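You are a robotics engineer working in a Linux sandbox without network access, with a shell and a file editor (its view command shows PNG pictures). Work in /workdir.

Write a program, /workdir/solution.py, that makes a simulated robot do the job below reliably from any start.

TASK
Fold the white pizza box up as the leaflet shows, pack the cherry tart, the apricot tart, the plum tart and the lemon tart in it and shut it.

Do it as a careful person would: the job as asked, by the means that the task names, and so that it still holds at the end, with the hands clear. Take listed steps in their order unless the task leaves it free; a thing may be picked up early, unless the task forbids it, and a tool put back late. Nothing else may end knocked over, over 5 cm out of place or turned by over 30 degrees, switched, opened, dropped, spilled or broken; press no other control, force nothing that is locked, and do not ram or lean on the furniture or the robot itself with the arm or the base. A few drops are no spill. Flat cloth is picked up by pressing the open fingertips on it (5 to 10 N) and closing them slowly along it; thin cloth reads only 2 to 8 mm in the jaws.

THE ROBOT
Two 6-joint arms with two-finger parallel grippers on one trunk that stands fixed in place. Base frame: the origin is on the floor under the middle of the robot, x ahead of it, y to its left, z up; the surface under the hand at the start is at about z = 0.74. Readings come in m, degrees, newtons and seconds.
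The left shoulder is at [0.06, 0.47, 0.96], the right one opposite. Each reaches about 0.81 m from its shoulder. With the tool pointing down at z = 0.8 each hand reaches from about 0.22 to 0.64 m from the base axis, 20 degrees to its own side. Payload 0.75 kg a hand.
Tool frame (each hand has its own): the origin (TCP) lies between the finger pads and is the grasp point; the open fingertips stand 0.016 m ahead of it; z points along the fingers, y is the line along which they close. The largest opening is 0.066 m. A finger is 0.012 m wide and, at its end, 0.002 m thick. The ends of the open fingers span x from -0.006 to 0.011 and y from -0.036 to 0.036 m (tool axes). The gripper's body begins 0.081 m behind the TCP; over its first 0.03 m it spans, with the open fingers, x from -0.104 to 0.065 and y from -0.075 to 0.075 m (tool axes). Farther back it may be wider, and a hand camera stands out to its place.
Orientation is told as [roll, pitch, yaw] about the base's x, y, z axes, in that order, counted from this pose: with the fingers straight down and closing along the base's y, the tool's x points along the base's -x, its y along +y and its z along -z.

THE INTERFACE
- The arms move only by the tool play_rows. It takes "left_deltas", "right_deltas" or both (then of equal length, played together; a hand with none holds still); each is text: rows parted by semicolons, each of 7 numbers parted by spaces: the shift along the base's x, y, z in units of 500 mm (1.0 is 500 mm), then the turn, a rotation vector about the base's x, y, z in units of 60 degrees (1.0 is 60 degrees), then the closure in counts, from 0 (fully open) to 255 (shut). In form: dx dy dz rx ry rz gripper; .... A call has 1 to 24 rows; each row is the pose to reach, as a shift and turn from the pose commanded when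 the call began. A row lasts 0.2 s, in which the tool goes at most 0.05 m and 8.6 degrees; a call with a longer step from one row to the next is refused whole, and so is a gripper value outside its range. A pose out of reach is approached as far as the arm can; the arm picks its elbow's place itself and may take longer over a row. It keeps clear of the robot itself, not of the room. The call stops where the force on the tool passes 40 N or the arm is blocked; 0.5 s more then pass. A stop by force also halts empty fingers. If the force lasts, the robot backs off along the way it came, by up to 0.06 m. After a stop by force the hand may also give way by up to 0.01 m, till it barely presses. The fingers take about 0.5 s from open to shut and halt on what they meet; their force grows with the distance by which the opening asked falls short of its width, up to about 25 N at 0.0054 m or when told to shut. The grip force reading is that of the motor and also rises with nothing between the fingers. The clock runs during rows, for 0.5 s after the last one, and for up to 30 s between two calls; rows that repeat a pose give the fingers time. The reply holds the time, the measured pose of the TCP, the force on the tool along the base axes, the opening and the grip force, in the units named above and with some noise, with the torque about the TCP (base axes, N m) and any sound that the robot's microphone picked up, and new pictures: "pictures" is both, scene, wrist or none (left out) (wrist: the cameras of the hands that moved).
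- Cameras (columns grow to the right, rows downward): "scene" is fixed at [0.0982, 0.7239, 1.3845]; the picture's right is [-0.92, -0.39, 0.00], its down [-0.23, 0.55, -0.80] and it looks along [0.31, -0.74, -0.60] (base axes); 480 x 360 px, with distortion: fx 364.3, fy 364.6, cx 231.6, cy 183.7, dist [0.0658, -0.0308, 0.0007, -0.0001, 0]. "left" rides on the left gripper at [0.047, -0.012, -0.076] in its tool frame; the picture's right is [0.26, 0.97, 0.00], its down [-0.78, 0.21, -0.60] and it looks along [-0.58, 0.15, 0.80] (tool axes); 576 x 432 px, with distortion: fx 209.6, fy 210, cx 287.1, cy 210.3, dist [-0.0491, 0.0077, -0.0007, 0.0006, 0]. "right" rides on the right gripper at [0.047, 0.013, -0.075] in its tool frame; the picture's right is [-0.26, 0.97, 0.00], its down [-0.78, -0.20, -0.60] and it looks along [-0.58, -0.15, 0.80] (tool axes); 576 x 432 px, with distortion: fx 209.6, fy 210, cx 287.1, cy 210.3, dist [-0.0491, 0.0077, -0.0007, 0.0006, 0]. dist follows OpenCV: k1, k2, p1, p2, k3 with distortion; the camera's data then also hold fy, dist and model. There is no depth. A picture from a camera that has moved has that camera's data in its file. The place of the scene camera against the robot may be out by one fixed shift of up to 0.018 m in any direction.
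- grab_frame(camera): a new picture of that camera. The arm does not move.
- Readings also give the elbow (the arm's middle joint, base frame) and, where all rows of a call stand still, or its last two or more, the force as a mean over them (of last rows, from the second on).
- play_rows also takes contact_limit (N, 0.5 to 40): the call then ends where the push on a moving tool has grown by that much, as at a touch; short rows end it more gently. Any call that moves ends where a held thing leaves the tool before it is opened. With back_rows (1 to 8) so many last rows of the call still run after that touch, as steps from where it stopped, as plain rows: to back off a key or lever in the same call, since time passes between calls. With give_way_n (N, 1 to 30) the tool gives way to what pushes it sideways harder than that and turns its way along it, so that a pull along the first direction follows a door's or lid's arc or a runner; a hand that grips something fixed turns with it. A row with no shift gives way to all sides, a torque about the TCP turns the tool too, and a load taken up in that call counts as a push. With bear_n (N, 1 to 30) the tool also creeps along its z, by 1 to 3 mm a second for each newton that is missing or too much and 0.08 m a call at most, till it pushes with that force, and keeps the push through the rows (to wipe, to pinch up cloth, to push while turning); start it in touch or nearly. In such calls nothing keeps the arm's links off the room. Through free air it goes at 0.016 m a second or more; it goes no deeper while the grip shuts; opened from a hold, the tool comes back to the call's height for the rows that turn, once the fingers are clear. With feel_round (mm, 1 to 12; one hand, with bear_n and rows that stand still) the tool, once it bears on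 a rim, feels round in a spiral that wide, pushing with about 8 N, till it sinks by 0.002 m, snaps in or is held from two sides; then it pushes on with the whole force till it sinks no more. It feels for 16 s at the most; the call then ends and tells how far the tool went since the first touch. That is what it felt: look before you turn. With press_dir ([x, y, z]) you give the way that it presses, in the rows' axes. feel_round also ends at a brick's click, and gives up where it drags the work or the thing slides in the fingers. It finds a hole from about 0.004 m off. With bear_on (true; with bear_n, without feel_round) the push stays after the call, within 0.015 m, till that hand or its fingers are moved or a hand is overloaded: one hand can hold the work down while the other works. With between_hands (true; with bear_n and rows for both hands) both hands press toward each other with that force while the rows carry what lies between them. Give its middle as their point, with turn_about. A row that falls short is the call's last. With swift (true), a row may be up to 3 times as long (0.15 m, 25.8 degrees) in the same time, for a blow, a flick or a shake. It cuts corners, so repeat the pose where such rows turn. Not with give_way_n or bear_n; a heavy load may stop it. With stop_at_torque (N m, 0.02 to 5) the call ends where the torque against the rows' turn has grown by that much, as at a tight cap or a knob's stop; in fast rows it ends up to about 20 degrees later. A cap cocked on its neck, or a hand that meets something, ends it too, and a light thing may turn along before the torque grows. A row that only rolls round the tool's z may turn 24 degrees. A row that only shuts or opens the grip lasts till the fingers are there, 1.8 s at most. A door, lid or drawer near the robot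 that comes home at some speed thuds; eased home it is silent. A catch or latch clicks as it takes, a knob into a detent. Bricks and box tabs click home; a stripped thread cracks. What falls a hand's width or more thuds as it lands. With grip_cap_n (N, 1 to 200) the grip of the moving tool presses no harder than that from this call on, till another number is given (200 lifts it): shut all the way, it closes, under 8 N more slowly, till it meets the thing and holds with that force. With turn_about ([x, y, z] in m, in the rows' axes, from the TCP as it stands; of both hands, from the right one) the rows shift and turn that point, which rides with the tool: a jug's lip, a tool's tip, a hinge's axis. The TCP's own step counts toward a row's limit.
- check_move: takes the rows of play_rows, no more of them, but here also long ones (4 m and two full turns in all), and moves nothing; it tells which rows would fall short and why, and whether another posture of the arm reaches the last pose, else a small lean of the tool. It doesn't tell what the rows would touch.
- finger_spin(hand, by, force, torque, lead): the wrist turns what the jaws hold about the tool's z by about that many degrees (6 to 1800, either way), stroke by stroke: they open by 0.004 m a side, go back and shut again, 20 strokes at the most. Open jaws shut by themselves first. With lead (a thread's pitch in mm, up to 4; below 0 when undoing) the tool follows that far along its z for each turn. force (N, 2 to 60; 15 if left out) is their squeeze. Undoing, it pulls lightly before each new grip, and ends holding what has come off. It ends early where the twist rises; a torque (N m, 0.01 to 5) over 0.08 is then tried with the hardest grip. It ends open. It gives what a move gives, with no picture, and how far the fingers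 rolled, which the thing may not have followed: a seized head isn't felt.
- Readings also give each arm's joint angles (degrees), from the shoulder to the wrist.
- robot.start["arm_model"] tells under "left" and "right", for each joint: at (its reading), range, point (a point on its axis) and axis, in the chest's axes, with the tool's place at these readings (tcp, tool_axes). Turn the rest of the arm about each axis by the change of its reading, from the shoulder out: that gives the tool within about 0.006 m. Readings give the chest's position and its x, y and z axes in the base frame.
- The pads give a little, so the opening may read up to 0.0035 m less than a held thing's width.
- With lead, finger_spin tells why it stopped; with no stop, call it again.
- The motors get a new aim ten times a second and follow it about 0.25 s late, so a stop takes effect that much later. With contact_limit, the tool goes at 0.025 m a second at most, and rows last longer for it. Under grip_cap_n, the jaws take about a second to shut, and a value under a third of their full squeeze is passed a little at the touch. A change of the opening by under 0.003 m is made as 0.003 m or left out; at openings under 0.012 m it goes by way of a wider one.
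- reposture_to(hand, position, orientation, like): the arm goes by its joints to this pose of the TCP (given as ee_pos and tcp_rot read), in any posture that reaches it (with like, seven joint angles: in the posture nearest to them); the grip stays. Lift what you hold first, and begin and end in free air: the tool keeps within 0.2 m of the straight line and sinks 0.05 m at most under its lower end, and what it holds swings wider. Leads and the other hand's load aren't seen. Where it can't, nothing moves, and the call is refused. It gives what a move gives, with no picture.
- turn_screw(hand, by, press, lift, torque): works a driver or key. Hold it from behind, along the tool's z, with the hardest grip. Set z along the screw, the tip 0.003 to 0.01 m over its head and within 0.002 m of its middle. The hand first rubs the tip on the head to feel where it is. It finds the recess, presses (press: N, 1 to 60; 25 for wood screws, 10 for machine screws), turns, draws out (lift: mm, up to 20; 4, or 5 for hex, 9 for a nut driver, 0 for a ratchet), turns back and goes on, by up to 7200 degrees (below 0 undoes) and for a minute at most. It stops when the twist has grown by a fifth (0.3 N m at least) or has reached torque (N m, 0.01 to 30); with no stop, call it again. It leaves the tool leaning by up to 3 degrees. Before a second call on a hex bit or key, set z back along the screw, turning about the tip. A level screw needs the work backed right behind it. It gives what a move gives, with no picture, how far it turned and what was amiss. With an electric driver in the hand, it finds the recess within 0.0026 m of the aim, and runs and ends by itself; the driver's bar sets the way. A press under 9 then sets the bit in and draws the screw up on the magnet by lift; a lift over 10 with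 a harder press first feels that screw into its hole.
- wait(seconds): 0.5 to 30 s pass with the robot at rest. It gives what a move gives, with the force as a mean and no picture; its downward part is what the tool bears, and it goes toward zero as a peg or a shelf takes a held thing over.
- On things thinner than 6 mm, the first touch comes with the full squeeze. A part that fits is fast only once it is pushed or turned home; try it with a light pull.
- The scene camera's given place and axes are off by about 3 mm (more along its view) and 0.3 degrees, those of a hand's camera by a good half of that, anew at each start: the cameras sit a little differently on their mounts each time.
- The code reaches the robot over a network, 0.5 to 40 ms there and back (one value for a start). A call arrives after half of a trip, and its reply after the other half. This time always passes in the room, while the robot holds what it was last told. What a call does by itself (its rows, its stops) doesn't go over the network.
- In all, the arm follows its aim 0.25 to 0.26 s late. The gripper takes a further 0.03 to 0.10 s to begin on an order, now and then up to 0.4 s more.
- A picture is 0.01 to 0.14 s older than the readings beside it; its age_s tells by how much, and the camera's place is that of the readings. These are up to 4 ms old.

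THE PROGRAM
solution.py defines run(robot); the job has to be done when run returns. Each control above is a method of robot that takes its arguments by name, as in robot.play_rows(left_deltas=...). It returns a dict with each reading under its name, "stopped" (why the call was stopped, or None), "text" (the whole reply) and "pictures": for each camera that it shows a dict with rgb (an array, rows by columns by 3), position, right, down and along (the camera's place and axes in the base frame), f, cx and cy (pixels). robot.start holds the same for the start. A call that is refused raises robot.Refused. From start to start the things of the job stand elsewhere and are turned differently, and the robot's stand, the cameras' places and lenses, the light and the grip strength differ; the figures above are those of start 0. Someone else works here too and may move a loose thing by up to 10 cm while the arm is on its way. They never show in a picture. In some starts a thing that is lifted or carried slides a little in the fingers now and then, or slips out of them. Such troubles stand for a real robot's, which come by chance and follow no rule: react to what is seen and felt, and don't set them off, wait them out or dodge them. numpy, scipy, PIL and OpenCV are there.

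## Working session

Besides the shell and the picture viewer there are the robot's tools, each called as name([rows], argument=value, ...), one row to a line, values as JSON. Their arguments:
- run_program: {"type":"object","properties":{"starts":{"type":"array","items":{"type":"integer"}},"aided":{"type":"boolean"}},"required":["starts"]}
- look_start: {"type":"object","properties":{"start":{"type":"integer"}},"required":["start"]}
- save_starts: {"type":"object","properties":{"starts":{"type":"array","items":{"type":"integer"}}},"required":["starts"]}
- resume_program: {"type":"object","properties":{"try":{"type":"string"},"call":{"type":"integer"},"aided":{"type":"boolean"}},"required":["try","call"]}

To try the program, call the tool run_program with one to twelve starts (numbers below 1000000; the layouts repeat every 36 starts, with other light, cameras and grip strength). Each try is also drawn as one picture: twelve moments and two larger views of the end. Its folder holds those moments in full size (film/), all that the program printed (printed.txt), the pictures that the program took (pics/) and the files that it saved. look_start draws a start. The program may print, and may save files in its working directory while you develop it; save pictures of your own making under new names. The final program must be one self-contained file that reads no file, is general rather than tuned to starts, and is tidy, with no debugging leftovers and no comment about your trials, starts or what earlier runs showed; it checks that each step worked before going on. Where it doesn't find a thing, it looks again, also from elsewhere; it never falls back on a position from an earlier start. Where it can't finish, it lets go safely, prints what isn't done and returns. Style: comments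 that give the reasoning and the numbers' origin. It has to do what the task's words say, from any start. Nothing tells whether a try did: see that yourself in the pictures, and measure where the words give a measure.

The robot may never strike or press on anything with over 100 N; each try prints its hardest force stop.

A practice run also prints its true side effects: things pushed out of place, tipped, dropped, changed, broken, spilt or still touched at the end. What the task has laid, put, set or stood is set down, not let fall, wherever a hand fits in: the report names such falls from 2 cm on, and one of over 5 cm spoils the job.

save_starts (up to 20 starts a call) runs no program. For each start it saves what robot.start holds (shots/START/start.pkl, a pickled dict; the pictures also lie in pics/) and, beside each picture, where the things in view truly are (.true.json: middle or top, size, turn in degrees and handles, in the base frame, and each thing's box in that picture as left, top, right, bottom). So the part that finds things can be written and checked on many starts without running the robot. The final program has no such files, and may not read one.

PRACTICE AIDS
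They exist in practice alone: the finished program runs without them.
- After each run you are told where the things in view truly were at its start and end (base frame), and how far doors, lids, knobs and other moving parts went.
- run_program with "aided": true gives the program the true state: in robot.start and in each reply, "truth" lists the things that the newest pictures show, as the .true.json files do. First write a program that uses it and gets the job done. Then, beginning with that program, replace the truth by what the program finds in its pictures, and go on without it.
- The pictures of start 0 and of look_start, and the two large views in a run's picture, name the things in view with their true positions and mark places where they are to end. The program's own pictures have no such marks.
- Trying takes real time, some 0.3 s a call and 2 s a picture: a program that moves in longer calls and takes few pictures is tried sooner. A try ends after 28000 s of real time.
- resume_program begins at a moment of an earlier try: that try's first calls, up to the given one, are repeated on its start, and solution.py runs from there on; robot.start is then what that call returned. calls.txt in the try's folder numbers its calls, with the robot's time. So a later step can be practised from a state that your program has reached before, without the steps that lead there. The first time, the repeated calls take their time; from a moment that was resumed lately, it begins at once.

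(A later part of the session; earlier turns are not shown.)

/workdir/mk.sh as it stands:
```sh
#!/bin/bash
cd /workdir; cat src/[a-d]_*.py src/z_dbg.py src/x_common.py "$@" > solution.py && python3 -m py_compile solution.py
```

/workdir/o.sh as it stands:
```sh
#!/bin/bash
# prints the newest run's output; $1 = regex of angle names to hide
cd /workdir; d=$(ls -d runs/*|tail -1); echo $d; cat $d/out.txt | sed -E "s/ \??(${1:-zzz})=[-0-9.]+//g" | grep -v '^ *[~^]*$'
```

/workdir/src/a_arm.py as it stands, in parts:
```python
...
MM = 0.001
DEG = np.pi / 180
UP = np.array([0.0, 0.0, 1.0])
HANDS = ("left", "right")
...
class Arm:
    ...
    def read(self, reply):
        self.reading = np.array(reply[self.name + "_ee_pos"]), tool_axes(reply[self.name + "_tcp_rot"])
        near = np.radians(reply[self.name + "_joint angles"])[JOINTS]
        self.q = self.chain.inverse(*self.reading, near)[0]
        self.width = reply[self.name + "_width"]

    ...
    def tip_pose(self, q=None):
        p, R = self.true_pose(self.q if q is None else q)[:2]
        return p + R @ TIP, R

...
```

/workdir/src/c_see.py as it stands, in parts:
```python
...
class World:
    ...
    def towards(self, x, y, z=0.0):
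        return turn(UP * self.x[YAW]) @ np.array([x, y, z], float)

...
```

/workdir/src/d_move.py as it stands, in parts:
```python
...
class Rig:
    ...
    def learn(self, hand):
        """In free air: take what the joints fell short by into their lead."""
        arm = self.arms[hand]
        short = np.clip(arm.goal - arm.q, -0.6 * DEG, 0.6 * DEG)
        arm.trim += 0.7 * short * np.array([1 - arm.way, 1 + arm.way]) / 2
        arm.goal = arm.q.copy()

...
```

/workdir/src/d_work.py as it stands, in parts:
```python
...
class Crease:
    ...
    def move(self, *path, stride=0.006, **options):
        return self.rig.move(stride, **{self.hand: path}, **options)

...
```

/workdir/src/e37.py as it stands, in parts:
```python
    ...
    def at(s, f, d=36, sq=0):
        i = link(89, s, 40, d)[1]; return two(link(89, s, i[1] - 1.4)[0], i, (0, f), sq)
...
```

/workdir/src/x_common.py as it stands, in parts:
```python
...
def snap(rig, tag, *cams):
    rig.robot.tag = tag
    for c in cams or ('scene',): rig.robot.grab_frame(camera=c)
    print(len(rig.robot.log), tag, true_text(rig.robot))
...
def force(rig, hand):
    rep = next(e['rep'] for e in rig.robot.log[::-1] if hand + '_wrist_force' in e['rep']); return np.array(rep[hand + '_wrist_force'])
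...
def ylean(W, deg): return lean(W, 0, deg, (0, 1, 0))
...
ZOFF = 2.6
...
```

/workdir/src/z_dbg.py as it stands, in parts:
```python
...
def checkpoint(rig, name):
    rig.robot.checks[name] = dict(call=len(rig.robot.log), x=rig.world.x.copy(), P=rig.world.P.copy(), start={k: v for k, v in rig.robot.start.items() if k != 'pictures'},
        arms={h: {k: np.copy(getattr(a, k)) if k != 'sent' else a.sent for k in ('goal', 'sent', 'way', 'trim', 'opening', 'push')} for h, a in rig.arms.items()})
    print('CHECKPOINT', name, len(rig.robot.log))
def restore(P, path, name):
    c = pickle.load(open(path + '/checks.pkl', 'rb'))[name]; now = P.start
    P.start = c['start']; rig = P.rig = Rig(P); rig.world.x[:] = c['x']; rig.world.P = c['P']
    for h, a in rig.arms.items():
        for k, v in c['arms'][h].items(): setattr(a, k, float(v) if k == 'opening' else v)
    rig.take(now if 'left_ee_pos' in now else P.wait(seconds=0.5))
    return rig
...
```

resume_program(try="073_start8", call=501, aided=true)

```text
start 8: the program ran to its end; ended at 805 s after 104 calls; force stops 4, the hardest at 42 N; side effects: tart box lid is still touched; picture: runs/084_start8/film.png
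truly, at the start (base frame, m): white pizza box middle [0.41, -0.125, 0.741], turned -2.0 degrees; cherry tart middle [0.361, 0.388, 0.751], turned -47.0 degrees; white pizza box inside top [0.41, -0.123, 0.743], turned -2.0 degrees; apricot tart middle [0.45, -0.415, 0.751], turned 57.0 degrees; plum tart middle [0.538, 0.393, 0.751], turned 169.0 degrees; lemon tart middle [0.56, -0.455, 0.751], turned -56.0 degrees; white pizza box inner wall middle [0.403, -0.3, 0.741], turned to 0.0 degrees (shut 90.0, open 0.0); white pizza box wall top middle [0.404, -0.273, 0.741], turned to -0.0 degrees (shut 90.0, open 0.0); white pizza box front wall middle [0.405, -0.246, 0.741], turned to -0.0 degrees (shut 90.0, open 0.0); white pizza box right front ear middle [0.52, -0.252, 0.741], turned to -0.0 degrees (shut 90.0, open 0.0); white pizza box left front ear middle [0.289, -0.243, 0.741], turned to -0.0 degrees (shut 90.0, open 0.0); white pizza box left back ear middle [0.299, -0.001, 0.741], turned to 0.0 degrees (shut 90.0, open 0.0); white pizza box left lid wing middle [0.313, 0.118, 0.741], turned to 0.0 degrees (shut 90.0, open 0.0); white pizza box back wall middle [0.414, -0.004, 0.741], turned to -0.0 degrees (shut 90.0, open 0.0); white pizza box lid middle [0.418, 0.111, 0.741], turned to 0.0 degrees (shut 90.0, open 0.0); white pizza box right side middle [0.525, -0.129, 0.741], turned to 0.0 degrees (shut 90.0, open 0.0)
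truly, at the end (base frame, m): white pizza box middle [0.414, -0.059, 0.741], turned -3.0 degrees; cherry tart middle [0.451, -0.022, 0.754], turned -71.0 degrees; white pizza box inside top [0.414, -0.057, 0.743], turned -3.0 degrees; apricot tart middle [0.449, -0.084, 0.754], turned 96.0 degrees; plum tart middle [0.379, -0.016, 0.754], turned 119.0 degrees; lemon tart middle [0.383, -0.083, 0.754], turned -8.0 degrees; white pizza box lid middle [0.415, -0.041, 0.837], turned to 58.4 degrees (shut 90.0, open 0.0); white pizza box right lid wing middle [0.502, -0.058, 0.822], turned to 87.9 degrees (shut 90.0, open 0.0); white pizza box lid flap middle [0.41, -0.138, 0.879], turned to 46.6 degrees (shut 90.0, open 0.0); white pizza box left lid wing middle [0.327, -0.049, 0.822], turned to 87.5 degrees (shut 90.0, open 0.0); white pizza box back wall middle [0.419, 0.037, 0.766], turned to 90.5 degrees (shut 90.0, open 0.0); white pizza box wall top middle [0.409, -0.152, 0.789], turned to 92.7 degrees (shut 90.0, open 0.0); white pizza box right side middle [0.506, -0.063, 0.766], turned to 89.5 degrees (shut 90.0, open 0.0); white pizza box left side middle [0.322, -0.054, 0.766], turned to 89.5 degrees (shut 90.0, open 0.0); white pizza box right back ear middle [0.483, 0.031, 0.766], turned to 90.1 degrees (shut 90.0, open 0.0); white pizza box inner wall middle [0.41, -0.148, 0.766], turned to 86.5 degrees (shut 90.0, open 0.0)
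truly, parts that move: white pizza box inner wall turns from 90 (shut) to 0 (open) degrees: 0 at the start, 0 to 110.1 on the way, 86.5 at the end; white pizza box wall top turns from 90 (shut) to 0 (open) degrees: -0 at the start, -0 to 112.7 on the way, 92.7 at the end; white pizza box front wall turns from 90 (shut) to 0 (open) degrees: -0 at the start, -0.1 to 90 on the way, 89.4 at the end; white pizza box right front ear turns from 90 (shut) to 0 (open) degrees: -0 at the start, -11.4 to 140.9 on the way, 89.6 at the end; white pizza box left front ear turns from 90 (shut) to 0 (open) degrees: -0 at the start, -11.2 to 146.4 on the way, 89.6 at the end; white pizza box left back ear turns from 90 (shut) to 0 (open) degrees: 0 at the start, -11.4 to 169.7 on the way, 93.2 at the end; white pizza box left lid wing turns from 90 (shut) to 0 (open) degrees: 0 at the start, 0 to 159.1 on the way, 87.5 at the end; white pizza box back wall turns from 90 (shut) to 0 (open) degrees: -0 at the start, -1.7 to 90.5 on the way, 90.5 at the end
```

```bash
cd /workdir; ./o.sh 'front|top|inner|fe.|be.|side.' | tail -25
```

```text
pinch inset 3.7 z 5.7 w36.0 g 11.7 [ 4.7 -3.4 17.2] | 
b52 inset 2.6 z 11.9 w26.7 g 14.1 [-10.7   5.9  19.5] | 17 b52 box(413.0 -57.0 742.0 y-3.0 t0.0) flap=84.1 wing+=88.0 wing-=87.4
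open inset 5.9 z 5.4 w40.3 g 0.1 [-9.   4.1 22.2] | 20 open box(414.0 -61.0 742.0 y-3.0 t0.0) flap=40.5 ?wing+=88.0 wing-=87.4
deep inset 3.2 z 5.7 w2.2 g 19.1 [-3.8  2.8 15.7] | 22 deep box(415.0 -57.0 742.0 y-3.0 t0.0) flap=86.4 wing+=88.0 wing-=87.4
released inset -27.8 z 78.3 w24.2 g 0.1 [ 0.3  0.  -2.1] | 24 released box(415.0 -58.0 742.0 y-3.0 t0.0) flap=47.1 ?wing+=88.0 ?wing-=87.4
26 sync q0.55 off [-0.   4.7] yaw-3.4 box(415.0 -58.0 742.0 y-3.0 t0.0) flap=47.1 ?wing+=88.0 ?wing-=87.4
CHECKPOINT flap 26
29 hold r tip [ 2.3 41.6  7. ] lag [ 0.   0.2 -0.1] F [2.9 1.5 8.1] w0.0 q [45. 47. 85. 44. 29.  8.]
33 lift box(415.0 -57.0 742.0 y-3.0 t0.0) back=66.1 lid=4.1 flap=47.0 ?wing+=88.0 wing-=89.3
36 free box(415.0 -57.0 741.0 y-3.0 t0.0) back=18.2 ?lid=4.1 ?flap=47.0 ?wing+=88.0 wing-=87.5
40 up box(415.0 -57.0 741.0 y-3.0 t0.0) back=90.5 lid=18.9 flap=46.9 wing+=87.9 wing-=87.5
45 sync q0.41 off [-0.6  6.3] yaw-2.3 box(415.0 -57.0 741.0 y-3.0 t0.0) back=32.9 lid=4.2 flap=46.9 ?wing+=87.9 ?wing-=87.5
CHECKPOINT open 45
moved
g 8.0 0.0462
g 2.5 0.0471
g 0.8 0.0459
g 4.6 0.0465
g 2.1 0.0508
g 8.6 0.045
g 1.5 0.0459
g 4.1 0.0462
CHECKPOINT packed 97
104 sync q0.79 off [0.2 6.5] yaw-2.8 box(414.0 -59.0 741.0 y-3.0 t0.0) back=90.5 lid=58.4 flap=46.6 wing+=87.9 wing-=87.5
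CHECKPOINT f30 104
```

```bash
cd /workdir
cat > src/e58.py <<'E'
def experiment(P):
    rig = restore(P, '/workdir/runs/084_start8', 'f30'); W = rig.world
    R = ylean(W, 45); L = ylean(W, -45)
    def flap(f, t, d=26, off=3.0):
        a = (f - t) * DEG
        return (W.at(0, 96.2 - 182.8 * np.cos(f * DEG) - d * np.cos(a) + off * np.sin(a), 49.4 + ZOFF + 182.8 * np.sin(f * DEG) + d * np.sin(a) + off * np.cos(a)), R, 0)
    def two(f, a): return (W.at(0, 96.6 - a * np.cos(f * DEG) + 3 * np.sin(f * DEG), 52 + a * np.sin(f * DEG) + 3 * np.cos(f * DEG)), R, 0)
    rig.move(.02, right=[(W.at(0, -170, 165), R, 0), flap(31, 47, off=15)]); rig.learn('right')
    rig.move(.006, right=[flap(31, 47), flap(30, 53), flap(26, 58)]); snap(rig, 'taken', 'right', 'scene')
    rig.move(.02, left=[(W.at(0, 40, 140), ylean(W, -35), 0), (W.at(0, 125, 80), L, 0), (W.at(0, 115, 36), L, 0)]); rig.learn('left')
    rig.move(.005, left=[(W.at(0, 100, 36), L, 0)]); snap(rig, 'backstop', 'left', 'scene')
    for f, t in ((22, 75), (17, 100), (14, 104), (10, 100)):
        rig.move(.006, right=[flap(f, t)]); snap(rig, 'f%d' % f, 'right', 'scene')
    checkpoint(rig, 'in')
    rig.move(.006, right=[flap(10, 100, 24, 12)]); snap(rig, 'free', 'right')
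    rig.move(.015, right=[flap(10, 100, -12, 12), two(14, 170)]); snap(rig, 'over', 'right')
    for f in (6, 2, 0, -1, -2):
        rig.move(.005, right=[two(f, 170)]); print(force(rig, 'right'), end=' '); snap(rig, 'p%d' % f, 'right', 'scene')
    rig.move(.01, right=[two(3, 170), (W.at(0, -150, 130), R, 0)]); snap(rig, 'off', 'right', 'scene')
    rig.move(.01, left=[(W.at(0, 130, 50), L, 0), (W.at(0, 180, 130), L, 0)]); snap(rig, 'clear', 'right', 'scene', 'left')
    checkpoint(rig, 'shut')
    for k in range(3): P.wait(seconds=20); snap(rig, 'wait', 'scene', 'right')
E
./mk.sh src/e58.py
```

```text
(no output)
```

resume_program(try="084_start8", call=605, aided=true)

```text
start 8: the program ran to its end; ended at 829 s after 31 calls; force stops 1, the hardest at 40 N; side effects: tart box back is still touched; tart box lid is still touched; picture: runs/085_start8/film.png
truly, at the start (base frame, m): white pizza box middle [0.41, -0.125, 0.741], turned -2.0 degrees; cherry tart middle [0.361, 0.388, 0.751], turned -47.0 degrees; white pizza box inside top [0.41, -0.123, 0.743], turned -2.0 degrees; apricot tart middle [0.45, -0.415, 0.751], turned 57.0 degrees; plum tart middle [0.538, 0.393, 0.751], turned 169.0 degrees; lemon tart middle [0.56, -0.455, 0.751], turned -56.0 degrees; white pizza box inner wall middle [0.403, -0.3, 0.741], turned to 0.0 degrees (shut 90.0, open 0.0); white pizza box wall top middle [0.404, -0.273, 0.741], turned to -0.0 degrees (shut 90.0, open 0.0); white pizza box front wall middle [0.405, -0.246, 0.741], turned to -0.0 degrees (shut 90.0, open 0.0); white pizza box right front ear middle [0.52, -0.252, 0.741], turned to -0.0 degrees (shut 90.0, open 0.0); white pizza box left front ear middle [0.289, -0.243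, 0.741], turned to -0.0 degrees (shut 90.0, open 0.0); white pizza box left back ear middle [0.299, -0.001, 0.741], turned to 0.0 degrees (shut 90.0, open 0.0); white pizza box left lid wing middle [0.313, 0.118, 0.741], turned to 0.0 degrees (shut 90.0, open 0.0); white pizza box back wall middle [0.414, -0.004, 0.741], turned to -0.0 degrees (shut 90.0, open 0.0); white pizza box lid middle [0.418, 0.111, 0.741], turned to 0.0 degrees (shut 90.0, open 0.0); white pizza box right side middle [0.525, -0.129, 0.741], turned to 0.0 degrees (shut 90.0, open 0.0)
truly, at the end (base frame, m): white pizza box middle [0.417, -0.058, 0.741], turned -2.0 degrees; white pizza box back wall middle [0.42, 0.04, 0.766], turned to 86.1 degrees (shut 90.0, open 0.0); white pizza box lid flap middle [0.414, -0.142, 0.808], turned to 87.7 degrees (shut 90.0, open 0.0); white pizza box wall top middle [0.413, -0.151, 0.789], turned to 93.8 degrees (shut 90.0, open 0.0); white pizza box inner wall middle [0.413, -0.147, 0.765], turned to 85.4 degrees (shut 90.0, open 0.0); white pizza box front wall middle [0.413, -0.155, 0.766], turned to 89.4 degrees (shut 90.0, open 0.0); white pizza box lid middle [0.417, -0.048, 0.808], turned to 81.9 degrees (shut 90.0, open 0.0); white pizza box left side middle [0.325, -0.054, 0.766], turned to 89.5 degrees (shut 90.0, open 0.0); pizza box leaflet middle [0.753, -0.059, 0.873], turned -103.0 degrees
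truly, parts that move: white pizza box inner wall turns from 90 (shut) to 0 (open) degrees: 0 at the start, 0 to 86.5 on the way, 85.4 at the end; white pizza box wall top turns from 90 (shut) to 0 (open) degrees: -0 at the start, -0 to 93.8 on the way, 93.8 at the end; white pizza box front wall turns from 90 (shut) to 0 (open) degrees: -0 at the start, -0 to 89.4 on the way, 89.4 at the end; white pizza box right front ear turns from 90 (shut) to 0 (open) degrees: -0 at the start, -0 to -0 on the way, -0 at the end; white pizza box left front ear turns from 90 (shut) to 0 (open) degrees: -0 at the start, -0 to 89.6 on the way, 89.6 at the end; white pizza box left back ear turns from 90 (shut) to 0 (open) degrees: 0 at the start, 0 to 93.6 on the way, 93.2 at the end; white pizza box left lid wing turns from 90 (shut) to 0 (open) degrees: 0 at the start, 0 to 90.2 on the way, 87.5 at the end; white pizza box back wall turns from 90 (shut) to 0 (open) degrees: -0 at the start, -0 to 90.5 on the way, 86.1 at the end
```

```bash
cd /workdir; ./o.sh 'front|top|inner|fe.|be.|wing.' | tail -25
```

```text
runs/085_start8
4 taken box(414.0 -59.0 741.0 y-3.0 t0.0) back=89.7 lid=64.7 flap=56.3 ?side+=89.5 side-=89.5
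8 backstop box(414.0 -59.0 741.0 y-3.0 t0.0) back=89.7 lid=64.7 flap=55.7 ?side+=89.5 side-=89.5
11 f22 box(414.0 -59.0 741.0 y-3.0 t0.0) back=88.9 lid=70.1 flap=64.0 ?side+=89.5 side-=89.5
14 f17 box(415.0 -59.0 741.0 y-3.0 t0.0) back=86.6 lid=79.3 flap=80.2 ?side+=89.5 side-=89.5
17 f14 box(416.0 -59.0 741.0 y-2.0 t0.0) back=86.2 lid=81.4 flap=82.0 ?side+=89.5 side-=89.5
20 f10 box(416.0 -58.0 741.0 y-2.0 t0.0) back=86.2 lid=81.6 flap=88.0 ?side+=89.5 side-=89.5
CHECKPOINT in 20
22 free box(416.0 -59.0 741.0 y-2.0 t0.0) back=86.2 lid=81.6 flap=87.8 ?side+=89.5 side-=89.5
24 over box(416.0 -59.0 741.0 y-2.0 t0.0) back=86.2 lid=81.6 flap=87.8 ?side+=89.5 side-=89.5
[-2.4 -0.2 11.4] 27 p6 box(416.0 -59.0 741.0 y-2.0 t0.0) back=86.2 lid=81.8 flap=87.7 ?side+=89.5 side-=89.5
[-5.1 -2.4 20.2] 30 p2 box(416.0 -59.0 741.0 y-2.0 t0.0) back=86.1 lid=81.9 flap=87.6 ?side+=89.5 side-=89.5
31 STOPPED stopped in row 4 (right hand): the force on the tool passed its limit at 40 N (the readings are from after the stop); the commanded pose is now the measured one
Traceback (most recent call last):
  File "solution.py", line 781, in run
    try: experiment(P)
  File "solution.py", line 978, in experiment
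    rig.move(.005, right=[two(f, 170)]); print(force(rig, 'right'), end=' '); snap(rig, 'p%d' % f, 'right', 'scene')
  File "solution.py", line 671, in move
    return self.play({hand: self.track(hand, path, stride) for hand, path in paths.items() if path}, **options)
  File "solution.py", line 649, in play
    raise Halted(reply["stopped"] or "out of reach")
<run_path>.Halted: stopped in row 4 (right hand): the force on the tool passed its limit at 40 N (the readings are from after the stop); the commanded pose is now the measured one
```

```bash
cd /workdir; python3 - <<'E'
s=open('src/e58.py').read()
a=s.index("    for f, t in ((22, 75)"); b=s.index("    checkpoint(rig, 'in')")
s=s[:a]+'''    bias = np.zeros(3); stop = W.at(0, 100, 36); lb = np.zeros(3)
    for f, t in ((24, 72), (20, 92), (18, 103), (17, 104), (14, 104), (10, 100)):
        a = (f - t) * DEG; N = .0036 * min(t - 47, 48) / .026; push = N * W.towards(0, -np.sin(a), -np.cos(a) * .3)
        p = flap(f, t)[0]
        rig.move(.006, right=[(p + bias, R, 0, push)], left=[(stop + lb, L, 0, -push * [1, 1, 0])])
        e = p - rig.arms['right'].tip_pose()[0]; bias += .7 * e; e2 = stop - rig.arms['left'].tip_pose()[0]; lb += .7 * e2
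        print(e / MM, e2 / MM, end=' '); snap(rig, 'f%d' % f, 'right', 'scene')
'''+s[b:]
s=s.replace("for f in (6, 2, 0, -1, -2):","for f in (6, 3, 1, 0, -1, -2):")
open('src/e58.py','w').write(s)
E
./mk.sh src/e58.py
```

```text
(no output)
```

resume_program(try="084_start8", call=605, aided=true)

```text
start 8: the program ran to its end; ended at 903 s after 64 calls; force stops 0; side effects: none; picture: runs/086_start8/film.png
truly, at the start (base frame, m): white pizza box middle [0.41, -0.125, 0.741], turned -2.0 degrees; cherry tart middle [0.361, 0.388, 0.751], turned -47.0 degrees; white pizza box inside top [0.41, -0.123, 0.743], turned -2.0 degrees; apricot tart middle [0.45, -0.415, 0.751], turned 57.0 degrees; plum tart middle [0.538, 0.393, 0.751], turned 169.0 degrees; lemon tart middle [0.56, -0.455, 0.751], turned -56.0 degrees; white pizza box inner wall middle [0.403, -0.3, 0.741], turned to 0.0 degrees (shut 90.0, open 0.0); white pizza box wall top middle [0.404, -0.273, 0.741], turned to -0.0 degrees (shut 90.0, open 0.0); white pizza box front wall middle [0.405, -0.246, 0.741], turned to -0.0 degrees (shut 90.0, open 0.0); white pizza box right front ear middle [0.52, -0.252, 0.741], turned to -0.0 degrees (shut 90.0, open 0.0); white pizza box left front ear middle [0.289, -0.243, 0.741], turned to -0.0 degrees (shut 90.0, open 0.0); white pizza box left back ear middle [0.299, -0.001, 0.741], turned to 0.0 degrees (shut 90.0, open 0.0); white pizza box left lid wing middle [0.313, 0.118, 0.741], turned to 0.0 degrees (shut 90.0, open 0.0); white pizza box back wall middle [0.414, -0.004, 0.741], turned to -0.0 degrees (shut 90.0, open 0.0); white pizza box lid middle [0.418, 0.111, 0.741], turned to 0.0 degrees (shut 90.0, open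 0.0); white pizza box right side middle [0.525, -0.129, 0.741], turned to 0.0 degrees (shut 90.0, open 0.0)
truly, at the end (base frame, m): white pizza box middle [0.415, -0.075, 0.741], turned -3.0 degrees; cherry tart middle [0.452, -0.038, 0.754], turned -72.0 degrees; white pizza box inside top [0.415, -0.073, 0.743], turned -3.0 degrees; apricot tart middle [0.45, -0.101, 0.754], turned 95.0 degrees; plum tart middle [0.38, -0.032, 0.754], turned 119.0 degrees; lemon tart middle [0.384, -0.1, 0.754], turned -8.0 degrees; white pizza box wall top middle [0.41, -0.168, 0.789], turned to 92.6 degrees (shut 90.0, open 0.0); white pizza box lid middle [0.42, 0.024, 0.867], turned to 54.0 degrees (shut 90.0, open 0.0); white pizza box front wall middle [0.41, -0.172, 0.766], turned to 89.4 degrees (shut 90.0, open 0.0); white pizza box inner wall middle [0.41, -0.165, 0.766], turned to 86.5 degrees (shut 90.0, open 0.0); white pizza box right lid wing middle [0.507, 0.001, 0.865], turned to 87.7 degrees (shut 90.0, open 0.0); white pizza box back wall middle [0.421, 0.036, 0.761], turned to 52.6 degrees (shut 90.0, open 0.0); white pizza box left lid wing middle [0.332, 0.01, 0.865], turned to 87.5 degrees (shut 90.0, open 0.0); white pizza box lid flap middle [0.418, -0.013, 0.971], turned to 20.0 degrees (shut 90.0, open 0.0); white pizza box right back ear middle [0.485, 0.015, 0.766], turned to 88.6 degrees (shut 90.0, open 0.0); white pizza box left back ear middle [0.356, 0.022, 0.766], turned to 88.7 degrees (shut 90.0, open 0.0)
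truly, parts that move: white pizza box inner wall turns from 90 (shut) to 0 (open) degrees: 0 at the start, 0 to 86.5 on the way, 86.5 at the end; white pizza box wall top turns from 90 (shut) to 0 (open) degrees: -0 at the start, -0 to 92.7 on the way, 92.6 at the end; white pizza box front wall turns from 90 (shut) to 0 (open) degrees: -0 at the start, -0 to 89.4 on the way, 89.4 at the end; white pizza box right front ear turns from 90 (shut) to 0 (open) degrees: -0 at the start, -0 to -0 on the way, -0 at the end; white pizza box left front ear turns from 90 (shut) to 0 (open) degrees: -0 at the start, -0 to 89.6 on the way, 89.6 at the end; white pizza box left back ear turns from 90 (shut) to 0 (open) degrees: 0 at the start, 0 to 88.7 on the way, 88.7 at the end; white pizza box left lid wing turns from 90 (shut) to 0 (open) degrees: 0 at the start, 0 to 87.6 on the way, 87.5 at the end; white pizza box back wall turns from 90 (shut) to 0 (open) degrees: -0 at the start, -0 to 90.5 on the way, 52.6 at the end
```

```bash
cd /workdir; ./o.sh 'front|top|inner|fe.|be.|wing.|side.' | tail -25
```

```text
runs/086_start8
4 taken box(414.0 -59.0 741.0 y-3.0 t0.0) back=90.2 lid=64.3 flap=54.7
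8 backstop box(414.0 -59.0 741.0 y-3.0 t0.0) back=89.9 lid=64.3 flap=54.6
[-0.7  0.5  1.5] [1.2 1.2 1.7] 11 f24 box(414.0 -59.0 741.0 y-3.0 t0.0) back=88.8 lid=67.8 flap=68.1
[-1.6 -1.9 -1.1] [-0.8  1.4  0. ] 14 f20 box(414.0 -59.0 741.0 y-3.0 t0.0) back=86.3 lid=80.9 flap=56.1
[-1.3  2.  -1. ] [0.5 0.2 0.1] 17 f18 box(414.0 -59.0 741.0 y-3.0 t0.0) back=86.4 lid=83.2 flap=54.9
[-1.6  1.4 -2.8] [ 0.2 -0.3  0.1] 20 f17 box(414.0 -59.0 741.0 y-3.0 t0.0) back=86.5 lid=83.7 flap=54.9
[1.3 1.4 0.8] [-0.1 -0.6 -0. ] 23 f14 box(414.0 -59.0 741.0 y-3.0 t0.0) back=86.8 lid=87.4 flap=51.3
[ 0.8 -3.5 -3.8] [-0.1 -0.  -0.4] 26 f10 box(414.0 -59.0 741.0 y-3.0 t0.0) back=88.0 lid=89.7 flap=24.0
CHECKPOINT in 26
28 free box(414.0 -59.0 741.0 y-3.0 t0.0) back=90.5 lid=86.4 flap=37.8
30 over box(414.0 -59.0 741.0 y-3.0 t0.0) back=86.2 lid=81.5 flap=46.7
[ 1.1 -6.3 -2.1] 33 p6 box(414.0 -59.0 741.0 y-3.0 t0.0) back=87.0 lid=88.5 flap=44.3
[-7.8 -4.3  1. ] 36 p3 box(414.0 -59.0 741.0 y-3.0 t0.0) back=90.5 lid=86.1 flap=39.8
[-7.2 -4.   2.7] 39 p1 box(414.0 -59.0 741.0 y-3.0 t0.0) back=90.5 lid=87.4 flap=24.3
[-8.2 -3.1  5.5] 42 p0 box(414.0 -59.0 741.0 y-3.0 t0.0) back=90.5 lid=87.6 flap=21.3
[-6.1 -5.   4.9] 45 p-1 box(414.0 -59.0 741.0 y-3.0 t0.0) back=90.5 lid=88.1 flap=12.2
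[ 0.5 -1.8  6.9] 48 p-2 box(414.0 -59.0 741.0 y-3.0 t0.0) back=90.2 lid=88.9
51 off box(415.0 -75.0 741.0 y-3.0 t0.0) back=70.0 lid=56.3 flap=20.0
55 clear box(415.0 -75.0 741.0 y-3.0 t0.0) back=52.6 lid=54.0 flap=20.0
CHECKPOINT shut 55
58 wait box(415.0 -75.0 741.0 y-3.0 t0.0) back=52.6 lid=54.0 flap=20.0
61 wait box(415.0 -75.0 741.0 y-3.0 t0.0) back=52.6 lid=54.0 flap=20.0
64 wait box(415.0 -75.0 741.0 y-3.0 t0.0) back=52.6 lid=54.0 flap=20.0
```

```bash
cd /workdir
cat > src/e59.py <<'E'
def experiment(P):
    rig = restore(P, '/workdir/runs/084_start8', 'f30'); W = rig.world
    R = ylean(W, 24); L = ylean(W, -35)
    def two(f, a): return W.at(0, 97.5 - a * np.cos(f * DEG) + 3 * np.sin(f * DEG), 49.4 + ZOFF + a * np.sin(f * DEG) + 2.6 * np.cos(f * DEG))
    bias = {h: np.zeros(3) for h in HANDS}
    def go(tag, y, z, H, f, a=60, N=3):
        want = {'right': W.at(0, y - 2, z + ZOFF), 'left': two(f, a)}
        rig.move(.005, right=[(want['right'] + bias['right'], R, 0, W.towards(0, H))], left=[(want['left'] + bias['left'], L, 0, -UP * N)])
        for h in HANDS:
            e = want[h] - rig.arms[h].tip_pose()[0]; bias[h] += .6 * e; print(h[0], e / MM, end=' ')
        snap(rig, tag, 'right', 'scene')
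    rig.move(.02, right=[(W.at(0, -150, 120), R, 0), (W.at(0, -125, 94), R, 0)]); rig.learn('right')
    rig.move(.008, left=[(two(22, 60), L, 0, -UP * 2)])
    go('start', -116, 91, 0, 22)
    go('touch', -108, 88, 1, 22)
    go('mid', -96, 70, 3, 22)
    go('late', -88, 66, 4, 22)
    go('end', -84, 63, 4, 22, N=4)
    go('down', -84, 56, 4, 15, N=5)
    go('in', -84, 55, 4, 9, N=6)
    checkpoint(rig, 'in')
    rig.move(.006, right=[(W.at(0, -100, 62), R, 0)]); snap(rig, 'free', 'right')
    rig.move(.015, right=[(W.at(0, -100, 100), R, 0), (two(14, 168), R, 0)]); snap(rig, 'over', 'right')
    rig.move(.015, left=[(W.at(0, 60, 90), L, 0), (W.at(0, 160, 130), L, 0)]); snap(rig, 'alone', 'right')
    for f in (6, 3, 1, 0, -1, -2):
        rig.move(.005, right=[(two(f, 168), R, 0, -UP * 3)]); print(force(rig, 'right'), end=' '); snap(rig, 'p%d' % f, 'right', 'scene')
    rig.move(.01, right=[(two(3, 168), R, 0), (W.at(0, -150, 130), R, 0)]); snap(rig, 'off', 'right', 'scene', 'left')
    checkpoint(rig, 'shut')
    for k in range(2): P.wait(seconds=30); snap(rig, 'wait', 'scene', 'right')
E
./mk.sh src/e59.py
```

```text
(no output)
```

resume_program(try="084_start8", call=605, aided=true)

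```text
start 8: the program ran to its end; ended at 899 s after 57 calls; force stops 0; side effects: none; picture: runs/087_start8/film.png
truly, at the start (base frame, m): white pizza box middle [0.41, -0.125, 0.741], turned -2.0 degrees; cherry tart middle [0.361, 0.388, 0.751], turned -47.0 degrees; white pizza box inside top [0.41, -0.123, 0.743], turned -2.0 degrees; apricot tart middle [0.45, -0.415, 0.751], turned 57.0 degrees; plum tart middle [0.538, 0.393, 0.751], turned 169.0 degrees; lemon tart middle [0.56, -0.455, 0.751], turned -56.0 degrees; white pizza box inner wall middle [0.403, -0.3, 0.741], turned to 0.0 degrees (shut 90.0, open 0.0); white pizza box wall top middle [0.404, -0.273, 0.741], turned to -0.0 degrees (shut 90.0, open 0.0); white pizza box front wall middle [0.405, -0.246, 0.741], turned to -0.0 degrees (shut 90.0, open 0.0); white pizza box right front ear middle [0.52, -0.252, 0.741], turned to -0.0 degrees (shut 90.0, open 0.0); white pizza box left front ear middle [0.289, -0.243, 0.741], turned to -0.0 degrees (shut 90.0, open 0.0); white pizza box left back ear middle [0.299, -0.001, 0.741], turned to 0.0 degrees (shut 90.0, open 0.0); white pizza box left lid wing middle [0.313, 0.118, 0.741], turned to 0.0 degrees (shut 90.0, open 0.0); white pizza box back wall middle [0.414, -0.004, 0.741], turned to -0.0 degrees (shut 90.0, open 0.0); white pizza box lid middle [0.418, 0.111, 0.741], turned to 0.0 degrees (shut 90.0, open 0.0); white pizza box right side middle [0.525, -0.129, 0.741], turned to 0.0 degrees (shut 90.0, open 0.0)
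truly, at the end (base frame, m): white pizza box inside top [0.413, -0.051, 0.743], turned -3.0 degrees; white pizza box wall top middle [0.407, -0.146, 0.789], turned to 92.2 degrees (shut 90.0, open 0.0); white pizza box back wall middle [0.418, 0.045, 0.766], turned to 87.5 degrees (shut 90.0, open 0.0); white pizza box front wall middle [0.407, -0.149, 0.766], turned to 89.5 degrees (shut 90.0, open 0.0); white pizza box inner wall middle [0.408, -0.142, 0.766], turned to 88.3 degrees (shut 90.0, open 0.0); white pizza box lid flap middle [0.408, -0.138, 0.763], turned to 83.5 degrees (shut 90.0, open 0.0); white pizza box lid middle [0.413, -0.045, 0.786], turned to 94.6 degrees (shut 90.0, open 0.0); white pizza box right lid wing middle [0.5, -0.053, 0.767], turned to 87.8 degrees (shut 90.0, open 0.0); white pizza box right side middle [0.504, -0.057, 0.766], turned to 89.6 degrees (shut 90.0, open 0.0); white pizza box left side middle [0.321, -0.047, 0.766], turned to 89.6 degrees (shut 90.0, open 0.0); pizza box leaflet middle [0.753, -0.059, 0.873], turned -103.0 degrees
truly, parts that move: white pizza box inner wall turns from 90 (shut) to 0 (open) degrees: 0 at the start, 0 to 88.3 on the way, 88.3 at the end; white pizza box wall top turns from 90 (shut) to 0 (open) degrees: -0 at the start, -0 to 92.7 on the way, 92.2 at the end; white pizza box front wall turns from 90 (shut) to 0 (open) degrees: -0 at the start, -0 to 89.5 on the way, 89.5 at the end; white pizza box right front ear turns from 90 (shut) to 0 (open) degrees: -0 at the start, -0 to -0 on the way, -0 at the end; white pizza box left front ear turns from 90 (shut) to 0 (open) degrees: -0 at the start, -0 to -0 on the way, -0 at the end; white pizza box left back ear turns from 90 (shut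) to 0 (open) degrees: 0 at the start, 0 to 93.2 on the way, 93.2 at the end; white pizza box left lid wing turns from 90 (shut) to 0 (open) degrees: 0 at the start, 0 to 87.5 on the way, 87.5 at the end; white pizza box back wall turns from 90 (shut) to 0 (open) degrees: -0 at the start, -0 to 90.5 on the way, 87.5 at the end
```

```bash
cd /workdir; ./o.sh 'front|top|inner|fe.|be.|wing.|side.' | tail -25
```

```text
runs/087_start8
l [3.1 0.3 5.3] r [ 0.5  0.2 -0.6] 5 start box(414.0 -59.0 741.0 y-3.0 t0.0) back=90.3 lid=71.6 flap=46.4
l [ 0.2  1.7 -0. ] r [-0.1  0.5  0.4] 8 touch box(415.0 -60.0 741.0 y-3.0 t0.0) back=90.3 lid=66.6 flap=49.1
l [-0.7 -0.8 -0.5] r [-0.4 -1.1 -0.6] 11 mid box(415.0 -58.0 741.0 y-3.0 t0.0) back=84.9 lid=73.1 flap=71.0
l [-1.2 -0.1 -1. ] r [0.4 0.2 0.2] 14 late box(415.0 -56.0 741.0 y-3.0 t0.0) back=84.9 lid=73.2 flap=78.3
l [-1.3  0.  -0.6] r [ 0.3 -0.1  0.6] 17 end box(415.0 -56.0 741.0 y-3.0 t0.0) back=85.0 lid=73.4 flap=85.9
l [-1.9 -0.1 -5.3] r [-0.7  1.1  1.4] 20 down box(415.0 -56.0 741.0 y-3.0 t0.0) back=87.1 lid=73.5 flap=88.7
l [ 2.1 -3.1  9.8] r [ 1.7 -2.5 -0.1] 23 in box(415.0 -56.0 741.0 y-3.0 t0.0) back=87.3 lid=92.8 flap=86.7
CHECKPOINT in 23
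25 free box(415.0 -56.0 741.0 y-3.0 t0.0) back=87.4 lid=92.9 flap=86.7
27 over box(413.0 -52.0 741.0 y-3.0 t0.0) back=87.3 lid=92.9 flap=86.6
29 alone box(413.0 -52.0 741.0 y-3.0 t0.0) back=87.3 lid=92.9 flap=86.6
[-1.1  0.5 -0.7] 32 p6 box(413.0 -52.0 741.0 y-3.0 t0.0) back=87.3 lid=92.9 flap=86.6
[-3.4 -1.7 -0.5] 35 p3 box(413.0 -52.0 741.0 y-3.0 t0.0) back=87.3 lid=92.9 flap=86.6
[-2.9 -2.3 -0.8] 38 p1 box(413.0 -52.0 741.0 y-3.0 t0.0) back=87.3 lid=92.9 flap=86.6
[-3.8 -3.6 -0.4] 41 p0 box(413.0 -52.0 741.0 y-3.0 t0.0) back=87.4 lid=93.3 flap=85.9
[-1.5 -0.6 -0.8] 44 p-1 box(413.0 -52.0 741.0 y-3.0 t0.0) back=87.5 lid=94.2 flap=84.3
[-5.2 -2.9  0.6] 47 p-2 box(413.0 -52.0 741.0 y-3.0 t0.0) back=87.5 lid=94.6 flap=83.5
51 off box(413.0 -52.0 741.0 y-3.0 t0.0) back=87.5 lid=94.6 flap=83.5
CHECKPOINT shut 51
54 wait box(413.0 -52.0 741.0 y-3.0 t0.0) back=87.5 lid=94.6 flap=83.5
57 wait box(413.0 -52.0 741.0 y-3.0 t0.0) back=87.5 lid=94.6 flap=83.5
```

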